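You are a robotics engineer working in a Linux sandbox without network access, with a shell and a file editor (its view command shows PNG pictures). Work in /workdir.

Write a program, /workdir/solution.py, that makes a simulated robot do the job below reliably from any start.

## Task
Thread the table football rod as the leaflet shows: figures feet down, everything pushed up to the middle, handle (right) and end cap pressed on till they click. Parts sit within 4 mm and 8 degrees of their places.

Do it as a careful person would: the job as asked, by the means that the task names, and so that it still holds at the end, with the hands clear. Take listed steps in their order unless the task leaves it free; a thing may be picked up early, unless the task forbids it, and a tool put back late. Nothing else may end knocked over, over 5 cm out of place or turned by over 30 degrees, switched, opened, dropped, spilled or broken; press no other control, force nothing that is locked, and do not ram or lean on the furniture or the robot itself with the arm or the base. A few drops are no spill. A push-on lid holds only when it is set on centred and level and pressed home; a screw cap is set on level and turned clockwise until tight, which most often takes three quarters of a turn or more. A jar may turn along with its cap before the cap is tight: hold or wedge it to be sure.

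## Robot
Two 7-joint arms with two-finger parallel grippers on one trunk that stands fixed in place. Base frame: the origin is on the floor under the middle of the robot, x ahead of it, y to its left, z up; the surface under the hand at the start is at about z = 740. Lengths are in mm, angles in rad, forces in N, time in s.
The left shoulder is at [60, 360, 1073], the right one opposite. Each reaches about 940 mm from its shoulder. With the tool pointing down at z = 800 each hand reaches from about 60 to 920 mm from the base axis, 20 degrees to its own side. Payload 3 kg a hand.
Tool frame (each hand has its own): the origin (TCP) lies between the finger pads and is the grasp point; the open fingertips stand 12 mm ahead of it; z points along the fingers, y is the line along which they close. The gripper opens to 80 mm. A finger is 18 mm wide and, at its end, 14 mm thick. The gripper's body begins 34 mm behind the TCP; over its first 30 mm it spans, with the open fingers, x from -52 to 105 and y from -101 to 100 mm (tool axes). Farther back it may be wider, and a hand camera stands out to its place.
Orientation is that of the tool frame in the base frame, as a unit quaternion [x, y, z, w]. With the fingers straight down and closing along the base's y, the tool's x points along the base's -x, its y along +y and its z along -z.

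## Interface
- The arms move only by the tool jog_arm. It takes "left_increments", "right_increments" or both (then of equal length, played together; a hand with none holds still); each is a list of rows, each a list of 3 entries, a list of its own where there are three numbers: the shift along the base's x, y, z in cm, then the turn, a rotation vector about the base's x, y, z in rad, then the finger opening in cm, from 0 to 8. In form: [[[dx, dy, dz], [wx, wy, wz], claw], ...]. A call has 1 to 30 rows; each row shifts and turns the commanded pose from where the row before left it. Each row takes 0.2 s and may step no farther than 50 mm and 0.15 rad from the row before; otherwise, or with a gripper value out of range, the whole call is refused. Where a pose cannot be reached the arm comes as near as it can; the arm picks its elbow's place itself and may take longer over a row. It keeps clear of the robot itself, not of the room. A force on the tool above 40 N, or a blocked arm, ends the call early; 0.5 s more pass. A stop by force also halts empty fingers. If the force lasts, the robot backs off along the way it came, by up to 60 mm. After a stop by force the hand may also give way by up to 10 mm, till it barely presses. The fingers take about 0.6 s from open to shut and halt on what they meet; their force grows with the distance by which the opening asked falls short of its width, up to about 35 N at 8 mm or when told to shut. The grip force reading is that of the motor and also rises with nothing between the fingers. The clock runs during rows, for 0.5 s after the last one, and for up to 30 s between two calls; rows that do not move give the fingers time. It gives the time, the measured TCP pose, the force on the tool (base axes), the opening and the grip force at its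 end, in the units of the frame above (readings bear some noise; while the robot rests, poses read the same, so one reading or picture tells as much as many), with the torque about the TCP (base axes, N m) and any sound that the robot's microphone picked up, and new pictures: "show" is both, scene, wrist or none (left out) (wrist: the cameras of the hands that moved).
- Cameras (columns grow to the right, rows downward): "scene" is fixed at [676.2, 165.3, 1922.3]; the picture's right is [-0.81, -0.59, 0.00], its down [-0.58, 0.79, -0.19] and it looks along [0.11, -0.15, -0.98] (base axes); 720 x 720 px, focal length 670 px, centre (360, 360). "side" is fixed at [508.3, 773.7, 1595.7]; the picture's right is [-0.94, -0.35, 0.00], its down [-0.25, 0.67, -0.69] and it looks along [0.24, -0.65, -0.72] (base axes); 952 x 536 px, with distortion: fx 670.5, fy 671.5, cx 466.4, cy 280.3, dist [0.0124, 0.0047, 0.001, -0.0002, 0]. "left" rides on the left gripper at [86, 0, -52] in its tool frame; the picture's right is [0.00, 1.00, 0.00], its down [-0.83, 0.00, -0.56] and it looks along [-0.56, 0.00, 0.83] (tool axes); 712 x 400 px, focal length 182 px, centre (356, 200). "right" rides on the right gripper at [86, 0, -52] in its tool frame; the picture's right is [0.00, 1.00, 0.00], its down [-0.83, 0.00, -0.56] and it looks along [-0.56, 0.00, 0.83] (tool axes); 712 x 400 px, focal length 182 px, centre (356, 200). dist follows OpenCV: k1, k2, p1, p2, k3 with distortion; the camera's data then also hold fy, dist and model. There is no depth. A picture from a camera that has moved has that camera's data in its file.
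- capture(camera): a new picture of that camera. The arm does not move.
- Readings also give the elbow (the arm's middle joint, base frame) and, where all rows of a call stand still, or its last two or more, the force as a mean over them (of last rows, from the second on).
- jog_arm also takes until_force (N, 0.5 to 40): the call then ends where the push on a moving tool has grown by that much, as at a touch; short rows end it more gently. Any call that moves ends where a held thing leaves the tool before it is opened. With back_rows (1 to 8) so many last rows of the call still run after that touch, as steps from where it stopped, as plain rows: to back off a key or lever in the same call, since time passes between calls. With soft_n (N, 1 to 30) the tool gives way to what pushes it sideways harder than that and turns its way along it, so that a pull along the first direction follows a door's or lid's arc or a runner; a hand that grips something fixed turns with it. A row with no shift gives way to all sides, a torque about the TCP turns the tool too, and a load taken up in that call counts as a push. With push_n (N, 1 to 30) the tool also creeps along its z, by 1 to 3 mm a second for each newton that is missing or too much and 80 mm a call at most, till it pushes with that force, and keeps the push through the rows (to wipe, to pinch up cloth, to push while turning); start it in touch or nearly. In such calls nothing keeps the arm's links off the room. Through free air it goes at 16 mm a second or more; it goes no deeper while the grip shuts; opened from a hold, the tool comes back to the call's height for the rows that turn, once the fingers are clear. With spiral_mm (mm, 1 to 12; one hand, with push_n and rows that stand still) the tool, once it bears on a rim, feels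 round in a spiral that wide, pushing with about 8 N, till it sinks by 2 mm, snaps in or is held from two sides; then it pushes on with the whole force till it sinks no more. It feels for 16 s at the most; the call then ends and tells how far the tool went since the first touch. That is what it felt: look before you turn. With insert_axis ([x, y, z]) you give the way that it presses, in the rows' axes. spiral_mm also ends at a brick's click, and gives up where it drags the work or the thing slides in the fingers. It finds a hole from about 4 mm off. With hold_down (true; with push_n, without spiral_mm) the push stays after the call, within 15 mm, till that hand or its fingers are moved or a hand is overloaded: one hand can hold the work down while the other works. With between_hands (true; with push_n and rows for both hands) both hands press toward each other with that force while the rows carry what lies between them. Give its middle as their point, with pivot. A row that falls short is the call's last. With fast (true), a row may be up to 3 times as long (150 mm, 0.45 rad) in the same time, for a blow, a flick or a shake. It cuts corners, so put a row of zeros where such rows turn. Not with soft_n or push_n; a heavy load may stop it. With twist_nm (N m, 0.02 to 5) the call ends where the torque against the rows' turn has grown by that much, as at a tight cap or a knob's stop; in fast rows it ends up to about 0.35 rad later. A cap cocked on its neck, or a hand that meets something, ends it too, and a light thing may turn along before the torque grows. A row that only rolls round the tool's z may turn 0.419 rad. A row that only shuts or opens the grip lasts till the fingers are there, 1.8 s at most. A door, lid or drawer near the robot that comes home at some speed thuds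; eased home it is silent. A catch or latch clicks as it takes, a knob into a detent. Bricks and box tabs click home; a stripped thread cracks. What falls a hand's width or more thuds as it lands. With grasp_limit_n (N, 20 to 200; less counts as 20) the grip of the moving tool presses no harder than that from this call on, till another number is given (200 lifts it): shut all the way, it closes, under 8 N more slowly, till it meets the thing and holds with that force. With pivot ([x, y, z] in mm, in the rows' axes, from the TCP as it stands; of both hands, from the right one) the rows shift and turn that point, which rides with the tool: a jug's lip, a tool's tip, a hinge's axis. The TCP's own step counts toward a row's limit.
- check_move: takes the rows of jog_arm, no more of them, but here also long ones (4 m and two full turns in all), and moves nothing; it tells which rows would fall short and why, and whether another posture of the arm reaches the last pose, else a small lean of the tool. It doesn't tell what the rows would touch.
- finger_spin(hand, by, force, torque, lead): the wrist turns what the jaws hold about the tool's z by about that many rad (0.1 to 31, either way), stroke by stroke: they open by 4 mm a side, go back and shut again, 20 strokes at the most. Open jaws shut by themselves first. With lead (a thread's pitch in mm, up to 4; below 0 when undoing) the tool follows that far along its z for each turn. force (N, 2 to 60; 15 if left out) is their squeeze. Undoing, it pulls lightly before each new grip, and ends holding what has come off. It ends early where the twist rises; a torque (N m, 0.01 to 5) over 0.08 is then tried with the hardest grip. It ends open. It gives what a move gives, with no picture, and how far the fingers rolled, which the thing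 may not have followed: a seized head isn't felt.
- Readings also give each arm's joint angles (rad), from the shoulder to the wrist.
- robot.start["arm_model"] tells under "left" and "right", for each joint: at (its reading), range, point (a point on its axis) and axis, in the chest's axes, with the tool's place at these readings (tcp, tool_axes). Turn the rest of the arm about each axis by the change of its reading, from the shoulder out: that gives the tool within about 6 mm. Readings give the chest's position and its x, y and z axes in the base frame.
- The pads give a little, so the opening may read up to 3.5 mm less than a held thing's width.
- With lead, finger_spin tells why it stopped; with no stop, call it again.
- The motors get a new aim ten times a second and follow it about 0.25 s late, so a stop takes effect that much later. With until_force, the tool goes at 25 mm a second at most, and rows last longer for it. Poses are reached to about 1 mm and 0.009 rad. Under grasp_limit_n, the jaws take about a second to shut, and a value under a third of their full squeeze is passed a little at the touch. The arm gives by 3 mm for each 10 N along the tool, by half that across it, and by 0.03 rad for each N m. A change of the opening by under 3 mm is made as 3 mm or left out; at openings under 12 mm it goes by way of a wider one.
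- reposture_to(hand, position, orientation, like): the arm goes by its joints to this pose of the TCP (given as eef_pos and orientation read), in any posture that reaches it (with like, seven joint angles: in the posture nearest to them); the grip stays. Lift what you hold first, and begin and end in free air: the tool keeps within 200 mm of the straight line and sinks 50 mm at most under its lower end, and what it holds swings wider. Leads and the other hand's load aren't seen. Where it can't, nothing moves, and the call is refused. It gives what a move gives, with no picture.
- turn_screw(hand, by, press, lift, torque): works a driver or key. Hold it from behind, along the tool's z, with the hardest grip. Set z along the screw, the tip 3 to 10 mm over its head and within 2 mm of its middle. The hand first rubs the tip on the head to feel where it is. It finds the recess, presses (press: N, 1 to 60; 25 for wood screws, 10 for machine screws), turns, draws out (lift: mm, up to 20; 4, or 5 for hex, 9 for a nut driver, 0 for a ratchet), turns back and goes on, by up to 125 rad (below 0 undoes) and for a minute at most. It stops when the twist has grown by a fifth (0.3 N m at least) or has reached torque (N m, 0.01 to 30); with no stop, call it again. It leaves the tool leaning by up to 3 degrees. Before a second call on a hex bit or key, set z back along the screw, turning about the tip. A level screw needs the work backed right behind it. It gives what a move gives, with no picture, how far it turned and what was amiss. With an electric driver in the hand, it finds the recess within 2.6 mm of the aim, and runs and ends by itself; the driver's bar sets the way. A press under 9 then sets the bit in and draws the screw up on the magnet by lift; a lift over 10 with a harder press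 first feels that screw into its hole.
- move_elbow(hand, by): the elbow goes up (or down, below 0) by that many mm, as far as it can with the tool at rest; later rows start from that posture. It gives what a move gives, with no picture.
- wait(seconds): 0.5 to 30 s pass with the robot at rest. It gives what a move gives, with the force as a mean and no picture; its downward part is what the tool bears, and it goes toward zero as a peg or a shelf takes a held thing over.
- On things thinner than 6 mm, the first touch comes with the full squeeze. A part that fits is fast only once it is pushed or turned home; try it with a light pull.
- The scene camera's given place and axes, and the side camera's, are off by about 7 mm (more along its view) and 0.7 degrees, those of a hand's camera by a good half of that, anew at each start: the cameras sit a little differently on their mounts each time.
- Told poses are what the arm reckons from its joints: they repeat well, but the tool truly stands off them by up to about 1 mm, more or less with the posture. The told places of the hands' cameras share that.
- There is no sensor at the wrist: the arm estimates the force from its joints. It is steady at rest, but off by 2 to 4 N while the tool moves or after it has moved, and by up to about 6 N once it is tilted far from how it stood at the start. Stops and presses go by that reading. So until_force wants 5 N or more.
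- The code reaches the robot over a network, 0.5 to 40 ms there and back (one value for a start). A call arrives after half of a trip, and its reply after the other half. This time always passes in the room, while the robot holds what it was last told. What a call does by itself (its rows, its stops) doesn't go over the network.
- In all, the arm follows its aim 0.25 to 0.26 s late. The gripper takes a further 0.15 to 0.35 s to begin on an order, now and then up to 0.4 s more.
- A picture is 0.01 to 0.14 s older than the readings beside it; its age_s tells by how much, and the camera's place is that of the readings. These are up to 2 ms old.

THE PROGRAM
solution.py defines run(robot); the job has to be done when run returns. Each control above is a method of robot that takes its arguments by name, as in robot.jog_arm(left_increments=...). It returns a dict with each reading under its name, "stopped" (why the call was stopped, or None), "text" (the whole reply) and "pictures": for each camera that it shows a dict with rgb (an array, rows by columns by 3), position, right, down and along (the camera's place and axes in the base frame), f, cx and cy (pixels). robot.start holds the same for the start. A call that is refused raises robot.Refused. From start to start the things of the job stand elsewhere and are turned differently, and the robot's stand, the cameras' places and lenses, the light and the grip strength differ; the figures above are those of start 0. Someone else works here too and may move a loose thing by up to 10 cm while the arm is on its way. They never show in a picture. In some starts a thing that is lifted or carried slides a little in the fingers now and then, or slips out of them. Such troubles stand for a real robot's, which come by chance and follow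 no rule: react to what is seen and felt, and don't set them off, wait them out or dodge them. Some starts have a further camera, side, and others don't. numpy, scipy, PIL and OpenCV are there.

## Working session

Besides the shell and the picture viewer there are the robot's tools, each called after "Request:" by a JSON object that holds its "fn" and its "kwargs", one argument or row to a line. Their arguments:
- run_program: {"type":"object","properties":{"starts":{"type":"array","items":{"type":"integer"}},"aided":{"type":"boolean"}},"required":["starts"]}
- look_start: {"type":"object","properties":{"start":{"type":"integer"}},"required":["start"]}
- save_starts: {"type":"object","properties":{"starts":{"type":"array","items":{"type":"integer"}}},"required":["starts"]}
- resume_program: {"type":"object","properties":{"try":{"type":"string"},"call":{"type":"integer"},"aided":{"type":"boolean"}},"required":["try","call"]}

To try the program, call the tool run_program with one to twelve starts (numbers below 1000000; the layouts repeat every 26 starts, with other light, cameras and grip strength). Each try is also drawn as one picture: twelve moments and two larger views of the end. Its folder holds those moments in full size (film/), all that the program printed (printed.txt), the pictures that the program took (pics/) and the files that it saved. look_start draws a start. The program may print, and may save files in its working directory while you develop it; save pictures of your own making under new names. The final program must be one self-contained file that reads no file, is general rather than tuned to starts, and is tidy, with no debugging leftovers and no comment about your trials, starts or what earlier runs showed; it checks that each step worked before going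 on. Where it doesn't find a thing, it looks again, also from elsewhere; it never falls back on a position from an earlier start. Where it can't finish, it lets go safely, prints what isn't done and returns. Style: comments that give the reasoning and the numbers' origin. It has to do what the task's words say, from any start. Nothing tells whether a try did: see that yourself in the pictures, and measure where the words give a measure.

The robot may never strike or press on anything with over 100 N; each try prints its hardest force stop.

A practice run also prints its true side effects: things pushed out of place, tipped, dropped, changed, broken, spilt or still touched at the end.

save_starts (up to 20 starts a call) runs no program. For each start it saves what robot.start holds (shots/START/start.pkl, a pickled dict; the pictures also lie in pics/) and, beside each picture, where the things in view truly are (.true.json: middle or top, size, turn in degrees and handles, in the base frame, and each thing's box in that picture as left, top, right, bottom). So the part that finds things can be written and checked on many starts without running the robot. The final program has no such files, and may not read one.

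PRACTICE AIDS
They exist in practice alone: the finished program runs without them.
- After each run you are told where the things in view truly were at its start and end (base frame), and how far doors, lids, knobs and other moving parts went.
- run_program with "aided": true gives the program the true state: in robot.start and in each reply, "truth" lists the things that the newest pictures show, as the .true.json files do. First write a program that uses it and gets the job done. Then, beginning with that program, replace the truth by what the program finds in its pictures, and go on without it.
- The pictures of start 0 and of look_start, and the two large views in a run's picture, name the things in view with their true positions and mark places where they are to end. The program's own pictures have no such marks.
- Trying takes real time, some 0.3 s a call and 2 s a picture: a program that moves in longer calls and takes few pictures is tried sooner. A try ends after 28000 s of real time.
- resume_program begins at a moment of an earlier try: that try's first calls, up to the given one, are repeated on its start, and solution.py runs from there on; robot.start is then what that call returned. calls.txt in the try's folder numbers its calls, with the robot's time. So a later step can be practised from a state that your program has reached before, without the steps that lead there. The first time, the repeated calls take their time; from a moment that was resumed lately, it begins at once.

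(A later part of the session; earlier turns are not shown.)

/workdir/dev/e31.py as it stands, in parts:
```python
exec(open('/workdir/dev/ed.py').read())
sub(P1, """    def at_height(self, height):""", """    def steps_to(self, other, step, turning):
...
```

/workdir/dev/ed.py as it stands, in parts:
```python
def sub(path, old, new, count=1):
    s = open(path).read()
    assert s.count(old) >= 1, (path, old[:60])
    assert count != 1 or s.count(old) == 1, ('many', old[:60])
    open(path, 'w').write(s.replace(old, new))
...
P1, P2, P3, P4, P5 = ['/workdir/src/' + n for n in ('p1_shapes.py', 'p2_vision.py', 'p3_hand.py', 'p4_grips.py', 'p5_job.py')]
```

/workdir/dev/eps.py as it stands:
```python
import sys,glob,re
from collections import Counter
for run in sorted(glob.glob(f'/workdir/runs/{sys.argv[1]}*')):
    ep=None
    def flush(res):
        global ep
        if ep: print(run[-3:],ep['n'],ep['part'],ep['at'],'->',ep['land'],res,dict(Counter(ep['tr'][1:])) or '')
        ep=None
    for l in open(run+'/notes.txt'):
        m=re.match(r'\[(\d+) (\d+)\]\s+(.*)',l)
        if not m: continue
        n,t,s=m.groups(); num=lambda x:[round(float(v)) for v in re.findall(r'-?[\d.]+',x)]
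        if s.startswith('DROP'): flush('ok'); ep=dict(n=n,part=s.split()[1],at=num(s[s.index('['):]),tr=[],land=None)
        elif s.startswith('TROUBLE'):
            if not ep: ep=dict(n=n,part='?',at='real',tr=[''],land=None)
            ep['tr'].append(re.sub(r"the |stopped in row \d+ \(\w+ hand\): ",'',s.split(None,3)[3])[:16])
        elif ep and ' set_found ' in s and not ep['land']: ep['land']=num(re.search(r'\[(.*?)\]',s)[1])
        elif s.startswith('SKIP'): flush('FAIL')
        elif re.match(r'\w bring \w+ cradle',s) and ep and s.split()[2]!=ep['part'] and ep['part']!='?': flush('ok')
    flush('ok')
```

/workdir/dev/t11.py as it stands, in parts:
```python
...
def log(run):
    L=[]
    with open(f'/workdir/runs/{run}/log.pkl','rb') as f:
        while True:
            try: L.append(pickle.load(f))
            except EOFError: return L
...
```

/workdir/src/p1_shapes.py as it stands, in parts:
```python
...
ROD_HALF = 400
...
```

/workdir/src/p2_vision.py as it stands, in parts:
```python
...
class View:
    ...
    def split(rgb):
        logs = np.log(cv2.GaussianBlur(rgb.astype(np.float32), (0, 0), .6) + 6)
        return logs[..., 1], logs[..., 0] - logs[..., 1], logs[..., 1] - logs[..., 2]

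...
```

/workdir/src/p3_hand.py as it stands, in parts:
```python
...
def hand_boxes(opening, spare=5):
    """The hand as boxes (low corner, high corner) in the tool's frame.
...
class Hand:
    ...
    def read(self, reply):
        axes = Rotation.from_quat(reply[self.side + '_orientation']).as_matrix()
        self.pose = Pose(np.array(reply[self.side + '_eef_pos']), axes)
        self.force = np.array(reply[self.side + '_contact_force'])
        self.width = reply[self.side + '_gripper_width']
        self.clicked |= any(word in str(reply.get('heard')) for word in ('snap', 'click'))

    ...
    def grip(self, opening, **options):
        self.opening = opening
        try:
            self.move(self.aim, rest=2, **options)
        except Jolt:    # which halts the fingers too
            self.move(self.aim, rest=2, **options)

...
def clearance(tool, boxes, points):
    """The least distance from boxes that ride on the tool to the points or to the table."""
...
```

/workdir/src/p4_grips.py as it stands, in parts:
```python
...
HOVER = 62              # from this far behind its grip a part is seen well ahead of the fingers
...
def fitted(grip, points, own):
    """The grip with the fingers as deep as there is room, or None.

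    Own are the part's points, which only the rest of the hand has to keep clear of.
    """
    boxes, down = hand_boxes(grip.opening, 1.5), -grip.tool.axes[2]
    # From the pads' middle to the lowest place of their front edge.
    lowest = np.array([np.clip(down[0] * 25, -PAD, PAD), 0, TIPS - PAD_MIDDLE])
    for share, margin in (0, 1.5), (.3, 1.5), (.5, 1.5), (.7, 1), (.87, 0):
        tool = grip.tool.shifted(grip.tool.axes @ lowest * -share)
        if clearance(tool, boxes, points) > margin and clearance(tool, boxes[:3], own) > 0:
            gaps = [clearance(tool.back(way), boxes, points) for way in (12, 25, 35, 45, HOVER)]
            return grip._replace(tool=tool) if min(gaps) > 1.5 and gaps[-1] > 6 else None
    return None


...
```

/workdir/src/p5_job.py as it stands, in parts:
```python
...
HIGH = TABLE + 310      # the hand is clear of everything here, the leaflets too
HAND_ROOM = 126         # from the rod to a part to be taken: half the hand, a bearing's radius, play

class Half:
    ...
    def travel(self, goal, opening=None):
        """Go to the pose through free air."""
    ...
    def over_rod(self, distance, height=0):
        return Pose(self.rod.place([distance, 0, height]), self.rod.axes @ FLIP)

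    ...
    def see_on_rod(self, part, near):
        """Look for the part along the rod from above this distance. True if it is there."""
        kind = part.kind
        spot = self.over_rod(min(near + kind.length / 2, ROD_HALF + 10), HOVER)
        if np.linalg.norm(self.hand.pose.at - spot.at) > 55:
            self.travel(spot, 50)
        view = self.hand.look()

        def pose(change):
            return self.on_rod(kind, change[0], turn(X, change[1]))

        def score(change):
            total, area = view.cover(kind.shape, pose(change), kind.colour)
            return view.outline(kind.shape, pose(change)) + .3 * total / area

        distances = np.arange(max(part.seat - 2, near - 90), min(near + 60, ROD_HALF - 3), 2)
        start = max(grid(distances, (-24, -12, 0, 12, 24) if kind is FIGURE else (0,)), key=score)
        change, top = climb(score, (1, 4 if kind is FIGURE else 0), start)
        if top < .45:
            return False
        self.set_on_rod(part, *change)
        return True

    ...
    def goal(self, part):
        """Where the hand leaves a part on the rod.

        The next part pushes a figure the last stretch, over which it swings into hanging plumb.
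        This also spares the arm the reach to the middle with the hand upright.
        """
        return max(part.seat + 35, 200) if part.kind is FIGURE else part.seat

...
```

View /workdir/v/t15.png

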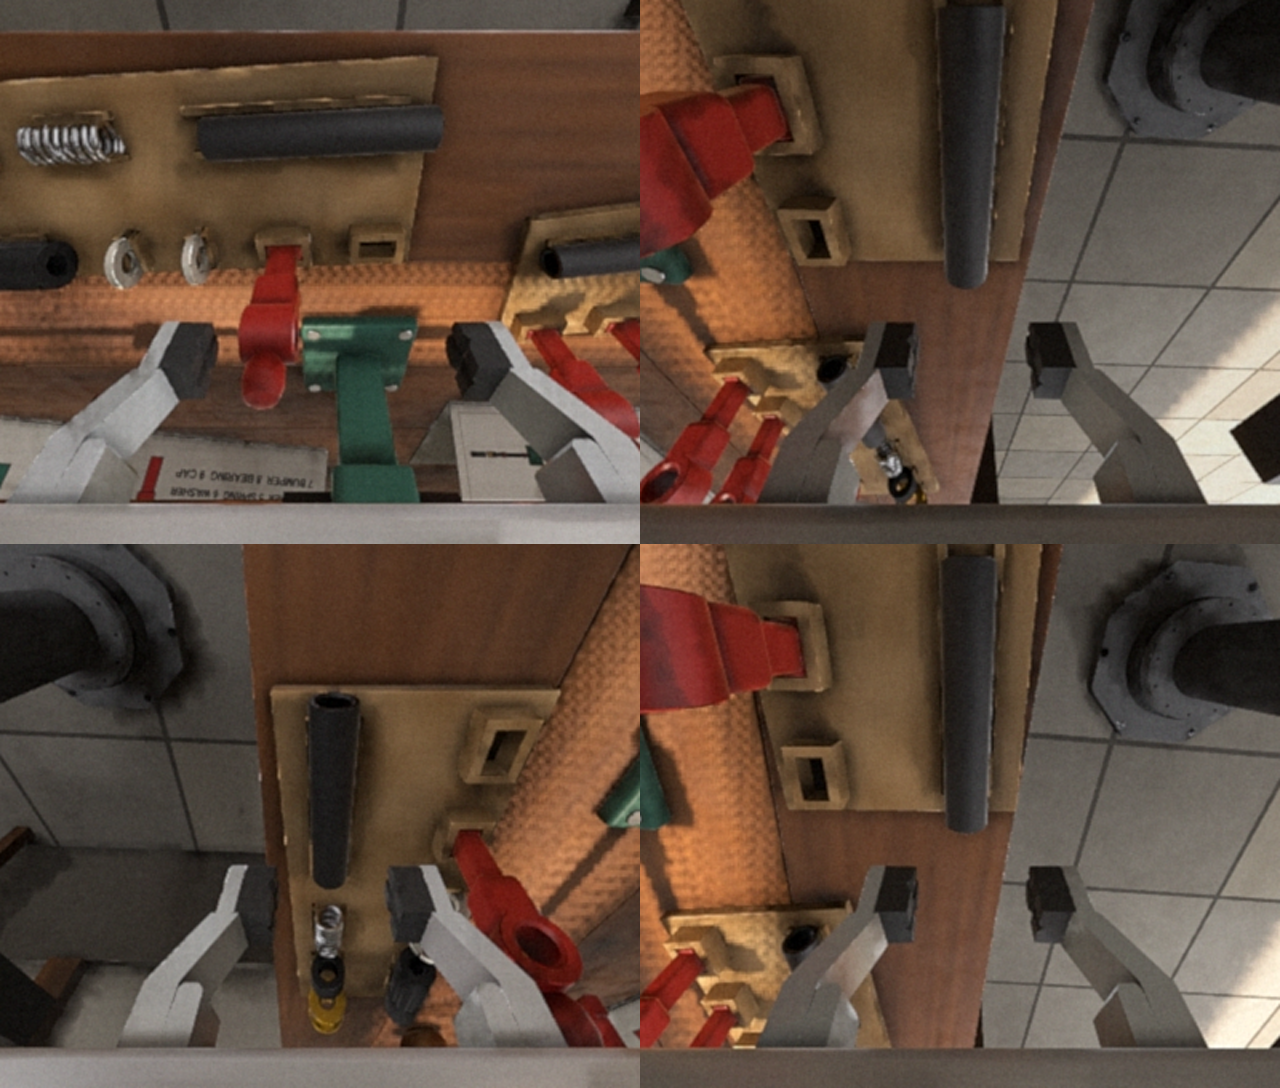

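```bash
cd /workdir; for r in runs/0{31,36,55}_*; do awk -v r=$r '/ bring /{p=$5" "$6} /left the tool/{print substr(r,6), p, $4,$5, $9}' $r/notes.txt; done; cat src/dev_inject2.py; cat dev/t12.py | head -50
```

```text
031_start304  carry thread 9
031_start304  TROUBLE figure 9
031_start306 bring stopped leave_on_tip bring 9
031_start306 bring stopped TROUBLE figure 9
031_start309  carry thread 17
031_start309  TROUBLE spring 17
036_start317  carry thread 23
036_start317  TROUBLE spring 23
036_start319  carry thread 8
036_start319  TROUBLE spring 8
055_start430 tube cradle carry thread 4
055_start430 tube cradle Trouble move 4
055_start430 tube cradle carry thread 5
055_start430 tube cradle Trouble move 5
055_start430 washer cradle carry thread 18
055_start430 washer cradle Trouble move 18
055_start430 spring cradle carry thread left
055_start430 spring cradle Trouble move left
055_start430 washer cradle carry thread left
055_start430 washer cradle Trouble move left
055_start430 bumper cradle carry thread left
055_start430 bumper cradle Trouble move left
055_start430 bearing cradle carry thread 7
055_start430 bearing cradle Trouble move 7
055_start430 handle cradle carry thread left
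055_start430 handle cradle Trouble move left
055_start430 figure cradle carry thread left
055_start430 figure cradle Trouble move left
055_start430 tube cradle carry thread left
055_start430 tube cradle Trouble move left
055_start430 figure cradle carry thread left
055_start430 figure cradle Trouble move left
055_start430 washer cradle carry thread left
055_start430 washer cradle Trouble move left
055_start430 spring cradle carry thread left
055_start430 spring cradle Trouble move left
055_start430 washer cradle touch thread left
055_start430 washer cradle Trouble move left
055_start430 bearing cradle touch thread left
055_start430 bearing cradle Trouble move left
055_start430 cap cradle touch thread left
055_start430 cap cradle Trouble move left
055_start431 figure cradle carry thread left
055_start431 figure cradle Trouble move left
055_start431 tube cradle carry thread left
055_start431 tube cradle Trouble move left
055_start431 washer cradle carry thread left
055_start431 washer cradle Trouble move left
055_start431 spring cradle carry thread left
055_start431 spring cradle Trouble move left
055_start431 washer cradle carry thread left
055_start431 washer cradle Trouble move left
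055_start431 bumper cradle carry thread left
055_start431 bumper cradle Trouble move left
055_start431 handle cradle touch thread left
055_start431 handle cradle Trouble move left
055_start431 figure cradle carry thread left
055_start431 figure cradle Trouble move left
055_start431 tube cradle carry thread left
055_start431 tube cradle Trouble move left
055_start431 figure cradle carry thread left
055_start431 figure cradle Trouble move left
055_start431 washer cradle carry thread left
055_start431 washer cradle Trouble move left
055_start431 bumper cradle touch thread left
055_start431 bumper cradle Trouble move left
055_start431 bearing cradle touch thread left
055_start431 bearing cradle Trouble move left
055_start431 cap cradle carry thread left
055_start431 cap cradle Trouble move left
055_start432 figure cradle carry thread left
055_start432 figure cradle Trouble move left
055_start432 washer cradle carry thread left
055_start432 washer cradle Trouble move left
055_start432 spring cradle carry thread left
055_start432 spring cradle Trouble move left
055_start432 bumper cradle carry thread left
055_start432 bumper cradle Trouble move left
055_start432 bearing cradle touch thread left
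055_start432 bearing cradle Trouble move left
055_start432 handle cradle carry thread left
055_start432 handle cradle Trouble move left
055_start432 figure cradle carry thread left
055_start432 figure cradle Trouble move left
055_start432 tube cradle carry thread left
055_start432 tube cradle Trouble move left
055_start432 spring cradle carry thread left
055_start432 spring cradle Trouble move left
055_start432 bearing cradle carry thread left
055_start432 bearing cradle Trouble move left
055_start433 figure cradle carry thread left
055_start433 figure cradle Trouble move left
055_start433 washer cradle carry thread left
055_start433 washer cradle Trouble move left
055_start433 washer cradle carry thread left
055_start433 washer cradle Trouble move left
055_start433 bearing cradle carry thread left
055_start433 bearing cradle Trouble move left
055_start433 handle cradle touch thread left
055_start433 handle cradle Trouble move left
055_start433 figure cradle carry thread left
055_start433 figure cradle Trouble move left
055_start433 tube cradle carry thread left
055_start433 tube cradle Trouble move left
055_start433 figure cradle carry thread left
055_start433 figure cradle Trouble move left
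055_start433 washer cradle carry thread left
055_start433 washer cradle Trouble move left
055_start433 washer cradle travel put_down 13
055_start433 washer cradle Trouble move 13
055_start433 bumper cradle carry thread left
055_start433 bumper cradle Trouble move left
055_start433 bearing cradle carry thread left
055_start433 bearing cradle Trouble move left
055_start433 cap cradle carry thread left
055_start433 cap cradle Trouble move left
# ---- development only: let go of a carried part at a random moment, to practise finding it again
_P, _T0, _T1 = .55, 3.2, 4.8
_close = Half.close
def _close2(s, part, grip):
    first = not hasattr(part, 'injected'); part.injected = True
    _close(s, part, grip)
    if 'rng' not in _T: _T['rng'] = np.random.default_rng(int(abs(s.hand.mount.sum()) * 1000))
    _T['hook'] = None
    if first and _T['rng'].random() < _P:
        left = [int(_T['rng'].uniform(_T0, _T1) / .2)]
        def hook(r, k):
            key = s.hand.side + '_increments'
            if not s.held or key not in k or k[key][0][2] > 0: _T['hook'] = None; return r.jog_arm(**k)
            rows = k[key]
            if left[0] >= len(rows):
                left[0] -= len(rows) + 2; left[0] = max(left[0], 0); return r.jog_arm(**k)
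            _T['hook'] = None; n = left[0]
            rows = rows[:n] + [[a, b, min(8, (s.hand.width + 8) / 10)] for a, b, c in (rows[n:] + [[[0, 0, 0], [0, 0, 0], 0]] * 3)[:3]]
            o = dict(r.jog_arm(**{**k, key: rows[:30]}))
            _out('  DROP', part, 'row', n, o[s.hand.side + '_eef_pos'])
            o[s.hand.side + '_gripper_width'] = 0.; o['stopped'] = 'the held thing left the tool'
            return o
        _T['hook'] = hook
Half.close = _close2
import sys;sys.argv=['x'];__name__='m'
src=open('/workdir/dev/mock.py').read().replace("exec(open(f'/workdir/src/{f}.py').read())","exec(open(f'/workdir/src/{f}.py').read().replace('max([55]','max([FOOTD]'))")
exec(src)
room,R,L=world()
cases=[(L,7,(832,470),-163,0),(R,6,(821,-337),-90,0),(L,7,(819,489),-90,0),(R,7,(851,-342),-91,0),(L,6,(820,455),-90,0),(L,3,(825,470),0,1),(R,4,(870,-370),-60,0),(R,4,(900,-380),-90,0)]
for h,k,xy,yaw,m in cases:
    out=[]
    for FOOTD in (55,80,110,150,400):
        upto(R,9);upto(L,0);upto(h,k);part=h.parts[k];w=resting_poses(part.kind)[m]
        part.state='loose';part.pose=Pose(np.array([*xy,TABLE+w.at[2]]),turn(UP,yaw)@w.axes)
        try: g,s,pl=h.plan(part);out.append(f'{FOOTD}: h{heading(g.tool.axes):.0f} p{np.degrees(np.arcsin(-g.tool.axes[2,0])):.0f}')
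        except Stuck: out.append(f'{FOOTD}: -')
    print(h.hand.side,part.kind.name,xy,yaw,out,flush=True)
```

```bash
cd /workdir; cat dev/ed.py; cat > /tmp/e.py <<'E'
exec(open('/workdir/dev/ed.py').read())
sub(P4,"""    boxes, down = hand_boxes(grip.opening, 1.5), -grip.tool.axes[2]
""","""    boxes, down = hand_boxes(grip.opening, 1.5), -grip.tool.axes[2]
    shut = hand_boxes(grip.width)[3:]       # on their way in, the fingers must not catch a cradle
""")
sub(P4,"if clearance(tool, boxes, points) > margin and","if clearance(tool, boxes + shut, points) > margin and")
sub(P5,"""HAND_ROOM = 126 ""","""UPRIGHT = 200           # nearer to the rod's middle than this, the arm has to lean the hand
HAND_ROOM = 126 """)
sub(P5,"max(part.seat + 35, 200)","max(part.seat + 35, UPRIGHT)")
sub(P5,"""        spot = self.over_rod(min(near + kind.length / 2, ROD_HALF + 10), HOVER)
        if np.linalg.norm(self.hand.pose.at - spot.at) > 55:
            self.travel(spot, 50)
""","""        middle = min(near + kind.length / 2, ROD_HALF + 10)
        if np.linalg.norm(self.hand.pose.at - self.over_rod(middle, HOVER).at) > 55:
            self.travel(self.over_rod(max(middle, UPRIGHT), HOVER), 50)
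""")
E
python3 /tmp/e.py; python3 dev/t12.py; for s in 430 431 432 433; do python3 dev/eps.py 055_start$s | cut -c1-200; done 2>&1 | head -80
```

```text
def sub(path, old, new, count=1):
    s = open(path).read()
    assert s.count(old) >= 1, (path, old[:60])
    assert count != 1 or s.count(old) == 1, ('many', old[:60])
    open(path, 'w').write(s.replace(old, new))
def between(path, a, b, new):
    s = open(path).read(); i = s.index(a); j = s.index(b, i) if b else len(s)
    open(path, 'w').write(s[:i] + new + s[j:])
P1, P2, P3, P4, P5 = ['/workdir/src/' + n for n in ('p1_shapes.py', 'p2_vision.py', 'p3_hand.py', 'p4_grips.py', 'p5_job.py')]
left bearing (832, 470) -163 ['55: -', '80: -', '110: -', '150: -', '400: -']
right bumper (821, -337) -90 ['55: -', '80: -', '110: -', '150: -', '400: -']
left bearing (819, 489) -90 ['55: -', '80: -', '110: -', '150: -', '400: -']
right bearing (851, -342) -91 ['55: -', '80: -', '110: -', '150: -', '400: -']
left bumper (820, 455) -90 ['55: -', '80: -', '110: -', '150: -', '400: -']
left washer (825, 470) 0 ['55: -', '80: -', '110: -', '150: -', '400: -']
right spring (870, -370) -60 ['55: -', '80: -', '110: -', '150: -', '400: -']
right spring (900, -380) -90 ['55: -', '80: -', '110: -', '150: -', '400: -']
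430 73 ? real -> [602, 34, 758] ok {'held thing left ': 3, 'fingers missed t': 5, 'fingers missed w': 1}
430 418 spring [690, -390, 813] -> [648, -390, 750] ok 
430 479 washer [801, -351, 857] -> [784, -390, 781] FAIL {'washer lies wher': 1}
430 515 bumper [765, -388, 825] -> [687, -441, 754] ok 
430 578 ? real -> [646, -196, 764] ok {'held thing left ': 1, 'fingers met some': 3}
430 739 handle [820, -384, 857] -> [857, -377, 754] ok 
430 876 figure [666, 550, 873] -> [621, 654, 750] ok 
430 952 tube [716, 549, 820] -> [794, 586, 750] ok 
430 1017 figure [678, 273, 886] -> [611, 312, 763] ok 
430 1079 washer [783, 531, 844] -> [818, 550, 756] ok 
430 1154 spring [820, 509, 861] -> [843, 534, 750] ok 
430 1242 washer [820, 478, 857] -> [819, 490, 756] FAIL {'washer lies wher': 1}
430 1302 bearing [820, 497, 856] -> None FAIL {'bearing is not t': 1}
430 1357 cap [820, 490, 861] -> [685, 468, 758] ok 
431 52 figure [678, -390, 910] -> [664, -516, 750] ok 
431 122 tube [766, -390, 855] -> None FAIL {'tube is not to b': 1}
431 217 ? real -> None ok {'arm does not rea': 1}
431 249 washer [819, -332, 856] -> None FAIL {'washer is not to': 1}
431 374 spring [765, -389, 814] -> [706, -327, 749] ok 
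431 438 washer [765, -389, 802] -> [612, -201, 758] FAIL {'fingers missed w': 5, 'force on tool pa': 1, 'washer lies wher': 1}
431 893 bumper [765, -389, 803] -> [728, -330, 748] ok 
431 978 handle [820, -372, 858] -> [822, -373, 754] ok 
431 1201 figure [765, 550, 867] -> [774, 534, 751] ok 
431 1272 tube [648, 552, 820] -> [652, 553, 756] ok 
431 1335 figure [820, 503, 868] -> [798, 633, 751] ok 
431 1426 washer [821, 494, 858] -> [768, 478, 743] ok 
431 1534 bumper [820, 487, 858] -> None FAIL {'bumper is not to': 1}
431 1649 bearing [820, 503, 858] -> [821, 385, 758] FAIL {'bearing lies whe': 1}
431 1688 cap [819, 511, 862] -> [815, 695, 752] FAIL {'cap lies where h': 1}
432 52 figure [642, -390, 909] -> None FAIL {'there is no way ': 19, 'figure would not': 1}
432 1770 washer [803, -352, 858] -> [782, -365, 743] ok 
432 1841 spring [741, -390, 808] -> [820, -290, 749] FAIL {'spring lies wher': 1}
432 1950 bumper [821, -342, 860] -> [818, -321, 750] FAIL {'bumper lies wher': 1}
432 2001 bearing [820, -340, 857] -> [785, -424, 753] ok {'arm does not rea': 1}
432 2069 handle [820, -385, 859] -> [908, -369, 754] ok {'fingers missed h': 1, 'force on tool pa': 1}
432 3306 figure [636, 550, 868] -> [686, 570, 754] ok 
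432 3368 tube [636, 550, 808] -> [631, 574, 750] ok 
432 3469 spring [801, 524, 862] -> [777, 545, 749] ok {'arm does not rea': 2}
432 3585 bearing [819, 519, 857] -> [821, 582, 755] ok 
433 52 figure [641, -304, 909] -> None FAIL {'there is no way ': 19, 'figure would not': 1}
433 1772 washer [802, -351, 857] -> [780, -387, 756] ok 
433 1855 washer [783, -371, 844] -> [775, -372, 742] ok 
433 1944 bearing [820, -355, 856] -> None FAIL {'bearing is not t': 1}
433 1990 handle [820, -372, 858] -> [822, -390, 754] ok 
433 2110 figure [644, 550, 868] -> None FAIL {'figure is not to': 1}
433 2158 tube [644, 550, 809] -> [643, 568, 750] ok 
433 2222 figure [765, 550, 867] -> [760, 444, 753] ok 
433 2284 washer [691, 550, 772] -> [680, 359, 750] ok {'held thing left ': 1}
433 2409 bumper [820, 502, 859] -> None FAIL {'bumper is not to': 1}
433 2505 bearing [801, 528, 856] -> [771, 535, 758] ok 
433 2568 cap [820, 509, 861] -> [845, 495, 752] FAIL {'cap lies where h': 1}
```

```bash
cd /workdir; cat src/p2_vision.py
```

```text
# ---------------------------------------------------------------- seeing

class View:
    """A hand camera's picture, with one map per colour: +1 where it is, -1 where it is not."""

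    def __init__(self, picture, position, cast):
        self.position = position
        self.axes = np.array([picture['right'], picture['down'], picture['along']])
        self.focal = picture['f']
        self.middle = np.array([picture['cx'], picture['cy']])
        self.size = np.array(picture['rgb'].shape[1::-1])
        # Log ratios of the channels hardly change with the light. Less the camera's cast they
        # are about (0, 0) for grey, (.37, .31) for the table and (.22, .36) for a board.
        light, warm, yellow = self.split(picture['rgb'])
        warm, yellow = warm - cast[0], yellow - cast[1]
        self.channels = light, 2 * warm, 2 * yellow
        grey = (.33 - abs(warm) - abs(yellow)) / .15
        maps = {'red': (warm - yellow - .27) / .12,
                'yellow': np.minimum((yellow - warm - .3) / .12, warm / .1 + 1),
                'green': (-warm - .2) / .1}
        wood = (np.max([grey, *maps.values()], axis=0) < -.5).astype(np.float32)
        # A grey thing is black or white by comparison with the wood round it.
        share = cv2.blur(wood, (81, 81))
        shade = light - (cv2.blur(light * wood, (81, 81)) + .01 * light.mean()) / (share + .01)
        rough = np.sqrt(cv2.blur((light - cv2.blur(light, (5, 5))) ** 2, (3, 3)))
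        maps['black'] = np.minimum(grey + .5, (.8 - shade) / .3)
        maps['white'] = np.minimum(grey + .5, shade / .2 + .5)
        maps['steel'] = np.minimum(cv2.blur(np.clip(grey, -1, 1), (5, 5)) + .8, rough / .04 - 1.5)
        self.maps = {name: np.clip(values, -1, 1) for name, values in maps.items()}
        # A board is yellower than the table, which is most of the wood in a wide view.
        tan = cv2.GaussianBlur(yellow - 1.2 * warm, (0, 0), .8)
        table = np.percentile(tan[wood > 0], 30) if wood.any() else 0
        self.maps['board'] = np.clip((tan - table - .12) / .06, -1, 1) * wood

    @staticmethod
    def split(rgb):
        logs = np.log(cv2.GaussianBlur(rgb.astype(np.float32), (0, 0), .6) + 6)
        return logs[..., 1], logs[..., 0] - logs[..., 1], logs[..., 1] - logs[..., 2]

    def project(self, points):
        seen = (points - self.position) @ self.axes.T
        return self.middle + self.focal * seen[..., :2] / np.maximum(seen[..., 2:], 5)

    def on_plane(self, pixels, height):
        """The points at this height that the pixels show."""
        rays = (pixels - self.middle) / self.focal @ self.axes[:2] + self.axes[2]
        return self.position + rays * (height - self.position[2]) / np.minimum(rays[..., 2:], -1e-3)

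    def hide(self, solids):
        """Make the picture say nothing about the colour of what lies behind these solids."""
        for solid in solids:
            if ((solid - self.position) @ self.axes[2]).min() > 5:
                outline = cv2.convexHull(np.round(self.project(solid) - .5).astype(np.int32))
                for values in self.maps.values():
                    cv2.fillConvexPoly(values, outline, 0)
                    cv2.polylines(values, [outline], True, 0, 3)

    @staticmethod
    def sample(image, pixels):
        return map_coordinates(image, [pixels[..., 1] - .5, pixels[..., 0] - .5], order=1)

    def cover(self, shape, pose, colour):
        """The colour's sum over the shape's silhouette, and that silhouette's area in pixels."""
        solids = [self.project(pose.place(solid)) for solid in shape]
        corners = np.vstack(solids)
        low = np.clip(np.floor(corners.min(0)).astype(int), 0, self.size - 1)
        high = np.clip(np.ceil(corners.max(0)).astype(int), low + 1, self.size)
        mask = np.zeros((high - low)[::-1] * 4, np.uint8)      # four times finer than the pixels
        for solid in solids:
            outline = cv2.convexHull(np.round((solid - low) * 64 - 8).astype(np.int32))
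            cv2.fillConvexPoly(mask, outline, 255, cv2.LINE_8, 4)
        mask = cv2.resize(mask, tuple(high - low), interpolation=cv2.INTER_AREA) / np.float32(255)
        return (mask * self.maps[colour][low[1]:high[1], low[0]:high[0]]).sum(), mask.sum() + 1e-3

    def outline(self, shape, pose):
        """How sharply the picture changes across the solids' outlines, from 0 to 1."""
        points, normals, lengths = [], [], []
        for solid in shape:
            corners = cv2.convexHull(self.project(pose.place(solid)).astype(np.float32))[:, 0]
            sides = np.roll(corners, -1, 0) - corners
            length = np.linalg.norm(sides, axis=1) + 1e-6
            count = np.clip(np.ceil(length / 3), 1, 40).astype(int)
            side = np.repeat(np.arange(len(sides)), count)
            share = (np.arange(len(side)) - (np.cumsum(count) - count)[side] + .5) / count[side]
            points.append(corners[side] + share[:, None] * sides[side])
            normals.append((sides[:, ::-1] * [1, -1] / length[:, None])[side])
            lengths.append((length / count)[side])
        points, normals = np.vstack(points), np.vstack(normals)
        pairs = np.stack([points + normals, points - normals])
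        inside = ((pairs > 1) & (pairs < self.size - 1)).all(axis=(0, 2))
        step = np.linalg.norm([np.diff(self.sample(c, pairs), axis=0)[0] for c in self.channels], axis=0)
        return np.average(inside * step / (step + .3), weights=np.concatenate(lengths))


def camera_cast(picture):
    """The colour cast, read off the gripper's grey body in the picture's last rows."""
    return [np.median(channel[-8:, 200:-200]) for channel in View.split(picture['rgb'])[1:]]


def camera_mount(picture, tool, opening):
    """Where the camera truly sits in the tool's frame; its told place is several mm off.

    The dark pads meet the bright fingers along known edges: 9 mm behind the pad's face, from
    z = -3.5 to 12 and x = -9 to 9. The right place is the one that lays these on their picture.
    """
    view = View(picture, np.array(picture['position']), (0, 0))
    share = np.linspace(.12, .88, 12)[:, None]
    edge = np.vstack([[9, 0, 12] - share * [0, 0, 15.5], [9, 0, -3.5] - share * [18, 0, 0]])

    def brightness(errors, depth):
        points = np.vstack([edge + side * (opening / 2 + depth) * Y for side in (-1, 1)])
        return view.sample(view.channels[0], view.project(tool.place(points) - errors[:, None]))

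    best = np.zeros(3)
    for reach, step, across in (14, 1, 1), (1.6, .4, .7), (.4, .1, .7):
        # The error is larger along the view, where it also shows less.
        errors = best + grid(*[np.arange(-reach, reach + step / 2, step)] * 3) * [1, 1, 1.7] @ view.axes
        contrast = brightness(errors, 9 + across) - brightness(errors, 9 - across)
        best = errors[np.clip(contrast, -.2, .8).mean(1).argmax()]
    return tool.local(view.position + best)


def find_stand(view):
    """The stand's pose with x to the left, or None. It is the green thing of the right shape."""
    _, _, stats, middles = cv2.connectedComponentsWithStats((view.maps['green'] > 0).astype(np.uint8))
    best, top = None, .5
    for index in 1 + np.argsort(-stats[1:, cv2.CC_STAT_AREA])[:4]:
        guess = Pose(view.on_plane(middles[index], TABLE + 60) - 60 * UP, upright(Y))
        change, _ = climb(lambda c: view.cover(STAND, guess.slid(*c), 'green')[0], (12, 12, 8))
        total, area = view.cover(STAND, guess.slid(*change), 'green')
        match = total / max(area, stats[index, cv2.CC_STAT_AREA], 500)
        if match > top:
            best, top = guess.slid(*change), match
    return best


def find_rod(view, stand):
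    """The rod's frame with x to the left, or None: a sharp, shiny line through the stand's head."""
    shape = HALF_ROD + [-HALF_ROD[0]]
    guess = stand.shifted(ROD_HEIGHT * UP)

    def score(change):
        pose = guess.slid(change[0], 0, change[1])
        total, area = view.cover(shape, pose, 'steel')
        return view.outline(shape, pose) + .2 * total / area

    start = max(grid((-6., 0, 6), np.arange(-25, 25, .7)), key=score)
    change, top = climb(score, (2, .3), start)
    return guess.slid(change[0], 0, change[1]) if top > .4 else None


def find_board(view, rod):
    """The pose of the board on the rod frame's side of the stand, or None."""
    cell, best, top = 4, None, 0
    steps = np.arange(-400, 400, cell)
    points = np.stack([*np.meshgrid(steps, steps), np.zeros((len(steps),) * 2)], -1)
    middle = level(rod.place([200, 0, 0])) - 100 * X + BOARD_TOP * UP
    inner, outer = [tuple((2 * BOARD_HALF + rim).astype(int) // cell) for rim in (0, 30)]
    for degrees in range(-45, 46, 3):
        frame = Pose(middle, turn(UP, degrees) @ upright(rod.axes[:, 0]))
        places = frame.place(points)
        flat = view.sample(view.maps['board'], view.project(places))
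        # Board colour inside and table all round, so that two boards in line are kept apart.
        match = (2 * cv2.boxFilter(flat, -1, inner, normalize=False)
                 - cv2.boxFilter(flat, -1, outer, normalize=False))
        match[rod.local(places)[..., 0] < 40] = 0
        if match.max() > top:
            best, top = Pose(places.reshape(-1, 3)[match.argmax()], frame.axes), match.max()
    if best is None:
        return None
    change, _ = climb(lambda c: view.cover(BOARD, best.slid(*c), 'board')[0], (3, 3, 1))
    total, area = view.cover(BOARD, best.slid(*change), 'board')
    return best.slid(*change) if total > .35 * area else None


def edges(view, kind, pose):
    """A part's shape with the circles of the end face that the camera sees."""
    side = np.sign(pose.local(view.position)[0])
    if kind is BALL or (kind.name in DEPTH and side > 0):
        return kind.shape
    face = side * kind.length / 2
    return kind.shape + [lathe((face, BORE / 2)), lathe((face, kind.width / 2))]


def looks_right(view, kind, pose):
    """Whether the picture shows the part in this pose.

    Where a part is, its outline's sharpness is about .6 and its colour's share about .8; bare
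    wood gives .2 and -1. A washer has less colour, for its bore and for the shade on its face.
    """
    total, area = view.cover(kind.shape, pose, kind.colour)
    return view.outline(kind.shape, pose) > .4 and total / area > (-.2 if kind is WASHER else .25)


def likeness(view, kind, pose, area):
    """How well the picture shows the part in this pose, where it should fill that many pixels."""
    total, own = view.cover(kind.shape, pose, kind.colour)
    score = total / max(area, own) + view.outline(kind.shape, pose)
    # The bore's rim counts as far as it faces the camera. It tells which way a part is turned.
    facing = unit(pose.local(view.position))[0]
    if kind is not BALL and (facing < 0 or kind.name not in DEPTH):
        rim = lathe((np.sign(facing) * kind.length / 2, BORE / 2))
        score += .6 * abs(facing) * (view.outline([rim], pose) - .3)
    return score


def fit_resting(views, kind, guess, scales):
    """Slide a part over its support till it lies on its pictures. Scales: x, y and degrees."""
    areas = [view.cover(kind.shape, guess, kind.colour)[1] for view in views]

    def score(change):
        pose = guess.slid(*change)
        return sum(view.cover(kind.shape, pose, kind.colour)[0] / area + view.outline(kind.shape, pose)
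                   for view, area in zip(views, areas))

    return guess.slid(*climb(score, scales)[0])


def sightings(view, kind, room, ways):
    """Patches of the part's colour, the likeliest first: (score, poses that would explain it)."""
    pixels = np.stack(np.meshgrid(*map(np.arange, view.size)), -1) + .5
    mask = (cv2.blur(view.maps[kind.colour], (3, 3)) > 0) & room.on_table(view.on_plane(pixels, TABLE + 10))
    mask = cv2.morphologyEx(mask.astype(np.uint8), cv2.MORPH_CLOSE, np.ones((3, 3)))
    _, _, stats, middles = cv2.connectedComponentsWithStats(mask)
    middle, found = middle_of(kind), []
    for index in 1 + np.argsort(-stats[1:, cv2.CC_STAT_AREA])[:8]:
        size, options = stats[index, cv2.CC_STAT_AREA], []
        for way in ways:
            rise = way.place(middle)[2]
            support = room.support(view.on_plane(middles[index], TABLE + 4 + rise))
            point = view.on_plane(middles[index], support + rise)
            start = Pose(point - way.axes @ middle, way.axes)
            area = view.cover(kind.shape, start, kind.colour)[1]
            if not .15 < size / area < 8:
                continue

            def score(pose):
                return likeness(view, kind, pose, size)

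            # Ends that differ still look much alike, and so do a standing figure's front and side.
            twins = (0, 180) if kind.name in DEPTH or kind is FIGURE else (0,)
            if kind is FIGURE and way.axes[2, 2] > .9:
                twins = (0, 90)
            best = max((start.swung(point, turn(UP, yaw)) for yaw in range(0, 180, 15)), key=score)
            for yaw in twins:
                guess = best.swung(point, turn(UP, yaw))
                change, top = climb(lambda c: score(guess.slid(*c)), (4, 4, 8), rounds=4)
                options.append((top, guess.slid(*change)))
        if options:
            options.sort(key=lambda option: -option[0])
            found.append((options[0][0], [pose for _, pose in options]))
    return sorted(found, key=lambda sighting: -sighting[0])


def fit_loose(views, kind, guesses):
    """A fallen part's pose from several pictures. It may be propped on a cradle or a board's edge."""
    areas = [np.median([view.cover(kind.shape, guess, kind.colour)[1] for guess in guesses])
             for view in views]
    corners = np.vstack(kind.shape)

    def moved(guess, change):
        middle, along = guess.place(middle_of(kind)), min(guess.axes.T[[0, 2]], key=lambda axis: abs(axis[2]))
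        tilt = Rotation.from_rotvec(upright(along)[:, :2] @ np.radians(change[4:])).as_matrix()
        pose = guess.swung(middle, turn(UP, change[3]) @ tilt)
        # A tilt keeps the lowest point on the support, and a rise keeps the place in the first picture.
        rise = change[2] + guess.place(corners)[:, 2].min() - pose.place(corners)[:, 2].min()
        sight = views[0].position - middle
        return pose.shifted(level(change[:3]) + rise * sight / sight[2])

    def fit(guess, start, scale, rounds):
        def score(change):
            # Lying flat is likelier, so a tilt or a rise has to show clearly.
            doubt = .004 * abs(change[2]) + .002 * np.linalg.norm(change[4:])
            pose = moved(guess, change)
            return np.mean([likeness(view, kind, pose, area) for view, area in zip(views, areas)]) - doubt
        return *climb(score, scale * np.array([1, 1, 1, 3, 4, 4]), start, rounds), guess

    starts = [(0, 0, 0, 0, *tilt) for tilt in ((0, 0), (0, 18), (0, -18), (30, 0), (-30, 0))]
    rough = sorted((fit(guess, start, 4, 2) for guess in guesses for start in starts), key=lambda r: -r[1])
    change, _, guess = max((fit(guess, change, 2, 3) for change, _, guess in rough[:3]), key=lambda r: r[1])
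    return moved(guess, change)


def fit_held_figure(view, tool, guess):
    """A held figure's pose. It can only have moved in the pads' plane: two shifts and a turn."""
    shape = edges(view, FIGURE, guess)
    down = unit(tool.axes[2, [0, 2]]) * -1

    def moved(change):
        along, across = change[1] * down, change[0] * down[::-1] * [1, -1]
        shift = tool.axes[:, [0, 2]] @ (along + across)
        return guess.swung(tool.at, turn(tool.axes[:, 1], change[2])).shifted(shift)

    area = view.cover(FIGURE.shape, guess, 'red')[1]

    def colour(change):
        return view.cover(FIGURE.shape, moved(change), 'red')[0] / area

    def outline(change):
        # Small moves are likelier, which settles what a single view leaves open.
        return view.outline(shape, moved(change)) - .01 * np.linalg.norm(change / [2, 8, 4])

    # The colour finds it from afar. Shade takes the colour away, so the outline has the last word.
    starts = sorted(grid((-8., 0, 8), np.arange(-4, 37, 4), np.arange(-30, 31, 10)), key=colour)[-3:]
    starts = [climb(lambda c: colour(c) + outline(c), (2, 2, 4), start)[0] for start in starts]
    changes = [climb(outline, (1, 1, 2), start)[0] for start in [np.zeros(3), *starts]]
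    return moved(max(changes, key=lambda c: outline(c) + .2 * colour(c)))
```

```bash
cd /workdir; cat dev/mock.py; cat > dev/t16.py <<'E'
exec(open('/workdir/dev/t11.py').read().split("if __name__")[0])
for run,n,name in [(430,479,'washer'),(430,1302,'bearing'),(431,122,'tube'),(431,249,'washer'),(431,438,'washer'),(431,1534,'bumper'),(432,52,'figure'),(433,52,'figure'),(433,1944,'bearing'),(433,2110,'figure'),(433,2409,'bumper')]:
    L=log(f'055_start{run}')
    ds=[(k,d) for k,d in enumerate(L) if n<d['n']<n+130 and d['part']==name]
    S={}
    for k,d in ds:
        for x in d['truth'] or []:
            if name in x['name']: S[x['name']]=(x['centre'],x['yaw'],x['tilt'])
    print(run,n,name,[(k,d['tag'][:6]) for k,d in ds][:12]); print('    ',S)
E
python3 dev/t16.py | cut -c1-420
```

```text
import sys,time;sys.path.insert(0,'/workdir')
import kin,pickle,numpy as np
np.set_printoptions(precision=1,suppress=True,linewidth=220)
for f in('p1_shapes','p2_vision','p3_hand','p4_grips','p5_job'): exec(open(f'/workdir/src/{f}.py').read())
class Rb: start=kin.d
_c={}
def reaches(s,*way,slack=0):
    s.calls=getattr(s,'calls',0)+1
    q=None;prev=s.aim
    for p in way:
        key=(s.side,tuple(np.round(p.at)),tuple(np.round(p.axes.ravel(),2)))
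        if key not in _c:
            n=int(degrees_between(prev.axes,p.axes)/50)+1
            for k in range(1,n+1):
                m=prev.towards(p,k/n); q,e,a=kin.ik(s.side,m.at,m.axes,q)
            _c[key]=(q,e<1.5 and a<.01)
        q,ok=_c[key];prev=p
        if not ok: return False
    return True
Hand.reaches=reaches
def world():
    room=Room();R,L=Half(Rb,room,'right',-1,HANDLE),Half(Rb,room,'left',1,CAP)
    room.rod=Pose(np.array([820,80,854.5]),upright(Y));room.stand=room.rod.at_height(TABLE)
    for h,y in (R,-130),(L,360):
        h.rod=Pose(room.rod.at,upright(h.outward*Y));h.set_board(Pose(np.array([646,y,748.]),h.rod.axes))
    room.dish=Pose(np.array([690,-420,740.]),SAME)
    return room,R,L
def upto(h,k):
    for i,p in enumerate(h.parts):
        p.state='cradle';p.pose=h.board.times(p.cradle)
        if i<k: p.state='home';p.pose=h.on_rod(p.kind,p.seat)
if __name__=='__main__':
    room,R,L=world();rng=np.random.default_rng(int(sys.argv[1]))
    for n in range(int(sys.argv[2])):
        h=(R,L)[n%2];k=rng.integers(9);upto(R,9);upto(L,0);upto(h,k);part=h.parts[k];ways=resting_poses(part.kind)
        while 1:
            m=rng.integers(len(ways))
            if part.kind is FIGURE and m==0 or part.kind is WASHER and m==0: continue
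            p=h.rod.place([rng.uniform(200,540),h.outward*rng.uniform(-50,220),0]);yaw=rng.uniform(-180,180) if rng.random()<.5 else rng.normal(90,10)
            pose=Pose(p,turn(UP,yaw)@ways[m].axes).at_height(room.support(p)+ways[m].at[2])
            if cdist(pose.place(part.cloud),(lambda P:P[(np.linalg.norm(P-pose.at,axis=1)<120)&(abs(P[:,2]-748)>.1)])(room.obstacles(part))).min(initial=99)>3 and len({room.support(c) for c in pose.place(part.cloud)})==1: break
        part.state='loose';part.pose=pose;t=time.time();h.hand.calls=0
        try:
            g,s,pl=h.plan(part);r=f'head {heading(g.tool.axes):.0f} pitch {np.degrees(np.arcsin(-g.tool.axes[2,0])):.0f} w {g.width} op {g.opening:.0f} dz {g.tool.at[2]-pose.at[2]:.1f} '+(f'place {pl.at}' if pl else f'direct {(h.first_stage(part.kind,g.tool.inverse().times(g.part),s)[0].axes[:,2])}')
        except Stuck: r='STUCK'
        print(h.hand.side[0],k,part.kind.name,'mode',m,'at',h.rod.local(pose.at)[:2]*[1,h.outward],f'yaw {yaw:.0f}',r,f'{time.time()-t:.1f}s {h.hand.calls}',flush=True)
430 479 washer [(70, 'survey'), (71, 'look_d'), (72, 'look_d'), (73, 'look_d'), (74, '_fit2')]
     {'nylon washer': ([738.0, 385.0, 763.0], -81.0, 0)}
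430 1302 bearing [(176, 'see_on'), (177, 'survey'), (178, 'search'), (179, 'search'), (180, 'search'), (181, 'search'), (182, 'see_on'), (183, '_fit2')]
     {'rod bearing': ([891.0, 580.0, 755.0], -83.0, 90)}
431 122 tube [(14, 'survey'), (15, 'look_d'), (16, 'look_d'), (17, 'search'), (18, 'look_d'), (19, 'look_d'), (20, 'search'), (21, 'search'), (22, 'look_d'), (23, 'search'), (24, 'look_d'), (25, 'look_d')]
     {'spacer tube': ([711.0, 246.0, 759.0], -71.0, 0)}
431 249 washer [(34, 'survey'), (35, 'look_d'), (36, 'look_d'), (37, 'look_d'), (38, 'look_d'), (39, 'look_d'), (40, 'search'), (41, 'look_d'), (42, 'search'), (43, 'look_d'), (44, 'search'), (45, 'look_d')]
     {'nylon washer': ([745.0, 381.0, 763.0], -71.0, 0)}
431 438 washer [(66, 'survey'), (67, 'look_d'), (68, 'look_d'), (69, 'look_d'), (70, 'search'), (71, 'look_d'), (72, 'look_d'), (73, 'look_d'), (74, 'look_d'), (75, 'search'), (76, 'look_d'), (77, 'search')]
     {'nylon washer': ([745.0, 381.0, 763.0], -71.0, 0)}
431 1534 bumper [(236, 'see_on'), (237, 'survey'), (238, 'look_d'), (239, 'look_d'), (240, 'look_d'), (241, 'search'), (242, 'look_d'), (243, 'look_d'), (244, 'look_d'), (245, 'look_d'), (246, 'search'), (247, 'look_d')]
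     {'rubber bumper': ([861.0, 493.0, 755.0], -89.0, 158)}
432 52 figure [(5, 'survey'), (6, 'search'), (7, 'search'), (8, 'search'), (9, 'search'), (10, 'see_on'), (11, 'see_on'), (12, 'survey'), (13, 'search'), (14, 'search'), (15, 'search'), (16, 'search')]
     {'football figure': ([735.0, 239.0, 800.0], -98.0, 0)}
433 52 figure [(5, 'survey'), (6, 'search'), (7, 'search'), (8, 'search'), (9, 'search'), (10, 'see_on'), (11, 'see_on'), (12, 'survey'), (13, 'search'), (14, 'search'), (15, 'search'), (16, 'search')]
     {'football figure': ([710.0, 206.0, 800.0], -90.0, 0)}
433 1944 bearing [(165, 'survey'), (166, 'search'), (167, 'search'), (168, 'search'), (169, 'search'), (170, 'see_on'), (171, '_fit2')]
     {'rod bearing': ([635.0, 436.0, 765.0], -90.0, 0)}
433 2110 figure [(186, 'survey'), (187, 'search'), (188, 'search'), (189, 'search'), (190, 'search'), (191, 'see_on'), (192, 'see_on'), (193, 'see_on'), (194, '_fit2'), (203, 'take'), (204, 'survey'), (205, 'look_d')]
     {'football figure': ([765.0, 465.0, 751.0], 170.0, 84)}
433 2409 bumper [(225, 'survey'), (226, 'search'), (227, 'look_d'), (228, 'look_d'), (229, 'look_d'), (230, 'look_d'), (231, 'search'), (232, 'look_d'), (233, 'look_d'), (234, 'look_d'), (235, 'look_d'), (236, 'search')]
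     {'rubber bumper': ([973.0, 499.0, 755.0], -90.0, 123)}
```

```bash
cd /workdir; cat > dev/t16.py <<'E'
exec(open('/workdir/dev/t11.py').read().split("if __name__")[0])
for run,n,name in [(430,479,'washer'),(431,122,'tube'),(431,249,'washer'),(431,438,'washer'),(432,52,'figure'),(433,52,'figure'),(433,1944,'bearing'),(433,2110,'figure')]:
    L=log(f'055_start{run}')
    ds=[(k,d) for k,d in enumerate(L) if n<d['n']<n+90 and d['part']==name]
    S={tuple(x['centre']) for k,d in ds[:6] for x in d['truth'] or [] if name in x['name']}
    print(run,n,name,sorted(S))
E
python3 dev/t16.py | cut -c1-420; cat runs/055_start433/printed.txt | tail -5 | cut -c1-600
```

```text
430 479 washer [(738.0, 385.0, 763.0), (745.0, 339.0, 763.0), (784.0, -389.0, 782.0), (820.0, -144.0, 854.0)]
431 122 tube [(711.0, 246.0, 759.0), (1009.0, -312.0, 751.0)]
431 249 washer [(686.0, -136.0, 764.0), (745.0, 381.0, 763.0), (760.0, 337.0, 763.0), (1015.0, -197.0, 756.0)]
431 438 washer [(745.0, 381.0, 763.0), (760.0, 337.0, 763.0), (1015.0, -197.0, 756.0), (1080.0, -371.0, 2.0)]
432 52 figure [(534.0, -108.0, 11.0), (682.0, -67.0, 800.0), (726.0, 180.0, 800.0), (735.0, 239.0, 800.0)]
433 52 figure [(-59.0, -423.0, 12.0), (684.0, 10.0, 800.0), (710.0, 146.0, 800.0), (710.0, 206.0, 800.0)]
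433 1944 bearing [(635.0, 436.0, 765.0), (882.0, -128.0, 758.0)]
433 2110 figure [(-59.0, -423.0, 12.0), (104.0, 1069.0, 12.0), (683.0, 207.0, 800.0), (820.0, -106.0, 834.0)]
SKIP right bearing the bearing is not to be found
SKIP left figure the figure is not to be found
SKIP left bumper the bumper is not to be found
SKIP left cap the cap lies where the hand cannot take it
Not done: not on the right half: figure, bearing; not on the left half: figure, bumper, cap.
```

```bash
cd /workdir; grep -n "UPRIGHT\|shut" src/p4_grips.py src/p5_job.py | cut -c1-150; cat src/dev_skip.py src/dev_inject.py; ls runs | tail -3
```

```text
src/p4_grips.py:79:    shut = hand_boxes(grip.width)[3:]       # on their way in, the fingers must not catch a cradle
src/p4_grips.py:84:        if clearance(tool, boxes + shut, points) > margin and clearance(tool, boxes[:3], own) > 0:
src/p5_job.py:6:UPRIGHT = 200           # nearer to the rod's middle than this, the arm has to lean the hand
src/p5_job.py:369:            self.travel(self.over_rod(max(middle, UPRIGHT), HOVER), 50)
src/p5_job.py:723:        return max(part.seat + 35, UPRIGHT) if part.kind is FIGURE else part.seat
_fit = Half.fit
def _fit2(s, part):
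    try: _fit(s, part)
    except Trouble as e:
        _out('  SKIP', part, repr(e)[:100]); print('SKIP', s.hand.side, part.kind.name, e); s.let_go()
        s.overview(720, 80 + s.outward * 330, 260)
        _out('  TRUTH', [(x['centre'], x['yaw'], x['tilt']) for x in _T['truth'] or [] if part.kind.name in x['name']])
        if part.state != 'loose': part.pose = None
        for q in s.parts[s.parts.index(part) + 1:-1]: q.seat -= part.kind.length
        s.skipped = getattr(s, 'skipped', []) + [part]
Half.fit = _fit2
_sor = Half.set_on_rod
def _sor2(s, part, *a):
    allp = s.parts; s.parts = [p for p in allp if p not in getattr(s, 'skipped', [])]
    try: _sor(s, part, *a)
    finally: s.parts = allp
Half.set_on_rod = _sor2
_plumb = Half.set_plumb
Half.set_plumb = lambda s, part: None if part in getattr(s, 'skipped', []) else _plumb(s, part)
# ---- development only: let go of a carried part at a random moment, to practise finding it again
_P, _T0, _T1 = .5, .5, 5.
_close = Half.close
def _close2(s, part, grip):
    first = not hasattr(part, 'injected'); part.injected = True
    _close(s, part, grip)
    if 'rng' not in _T: _T['rng'] = np.random.default_rng(int(abs(s.hand.mount.sum()) * 1000))
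    _T['hook'] = None
    if first and _T['rng'].random() < _P:
        left = [int(_T['rng'].uniform(_T0, _T1) / .2)]
        def hook(r, k):
            key = s.hand.side + '_increments'
            if not s.held or key not in k or k[key][0][2] > 0: _T['hook'] = None; return r.jog_arm(**k)
            rows = k[key]
            if left[0] >= len(rows):
                left[0] -= len(rows) + 2; left[0] = max(left[0], 0); return r.jog_arm(**k)
            _T['hook'] = None; n = left[0]
            rows = rows[:n] + [[a, b, min(8, (s.hand.width + 8) / 10)] for a, b, c in (rows[n:] + [[[0, 0, 0], [0, 0, 0], 0]] * 3)[:3]]
            o = dict(r.jog_arm(**{**k, key: rows[:30]}))
            _out('  DROP', part, 'row', n, o[s.hand.side + '_eef_pos'])
            o[s.hand.side + '_gripper_width'] = 0.; o['stopped'] = 'the held thing left the tool'
            return o
        _T['hook'] = hook
Half.close = _close2
055_start431
055_start432
055_start433
```

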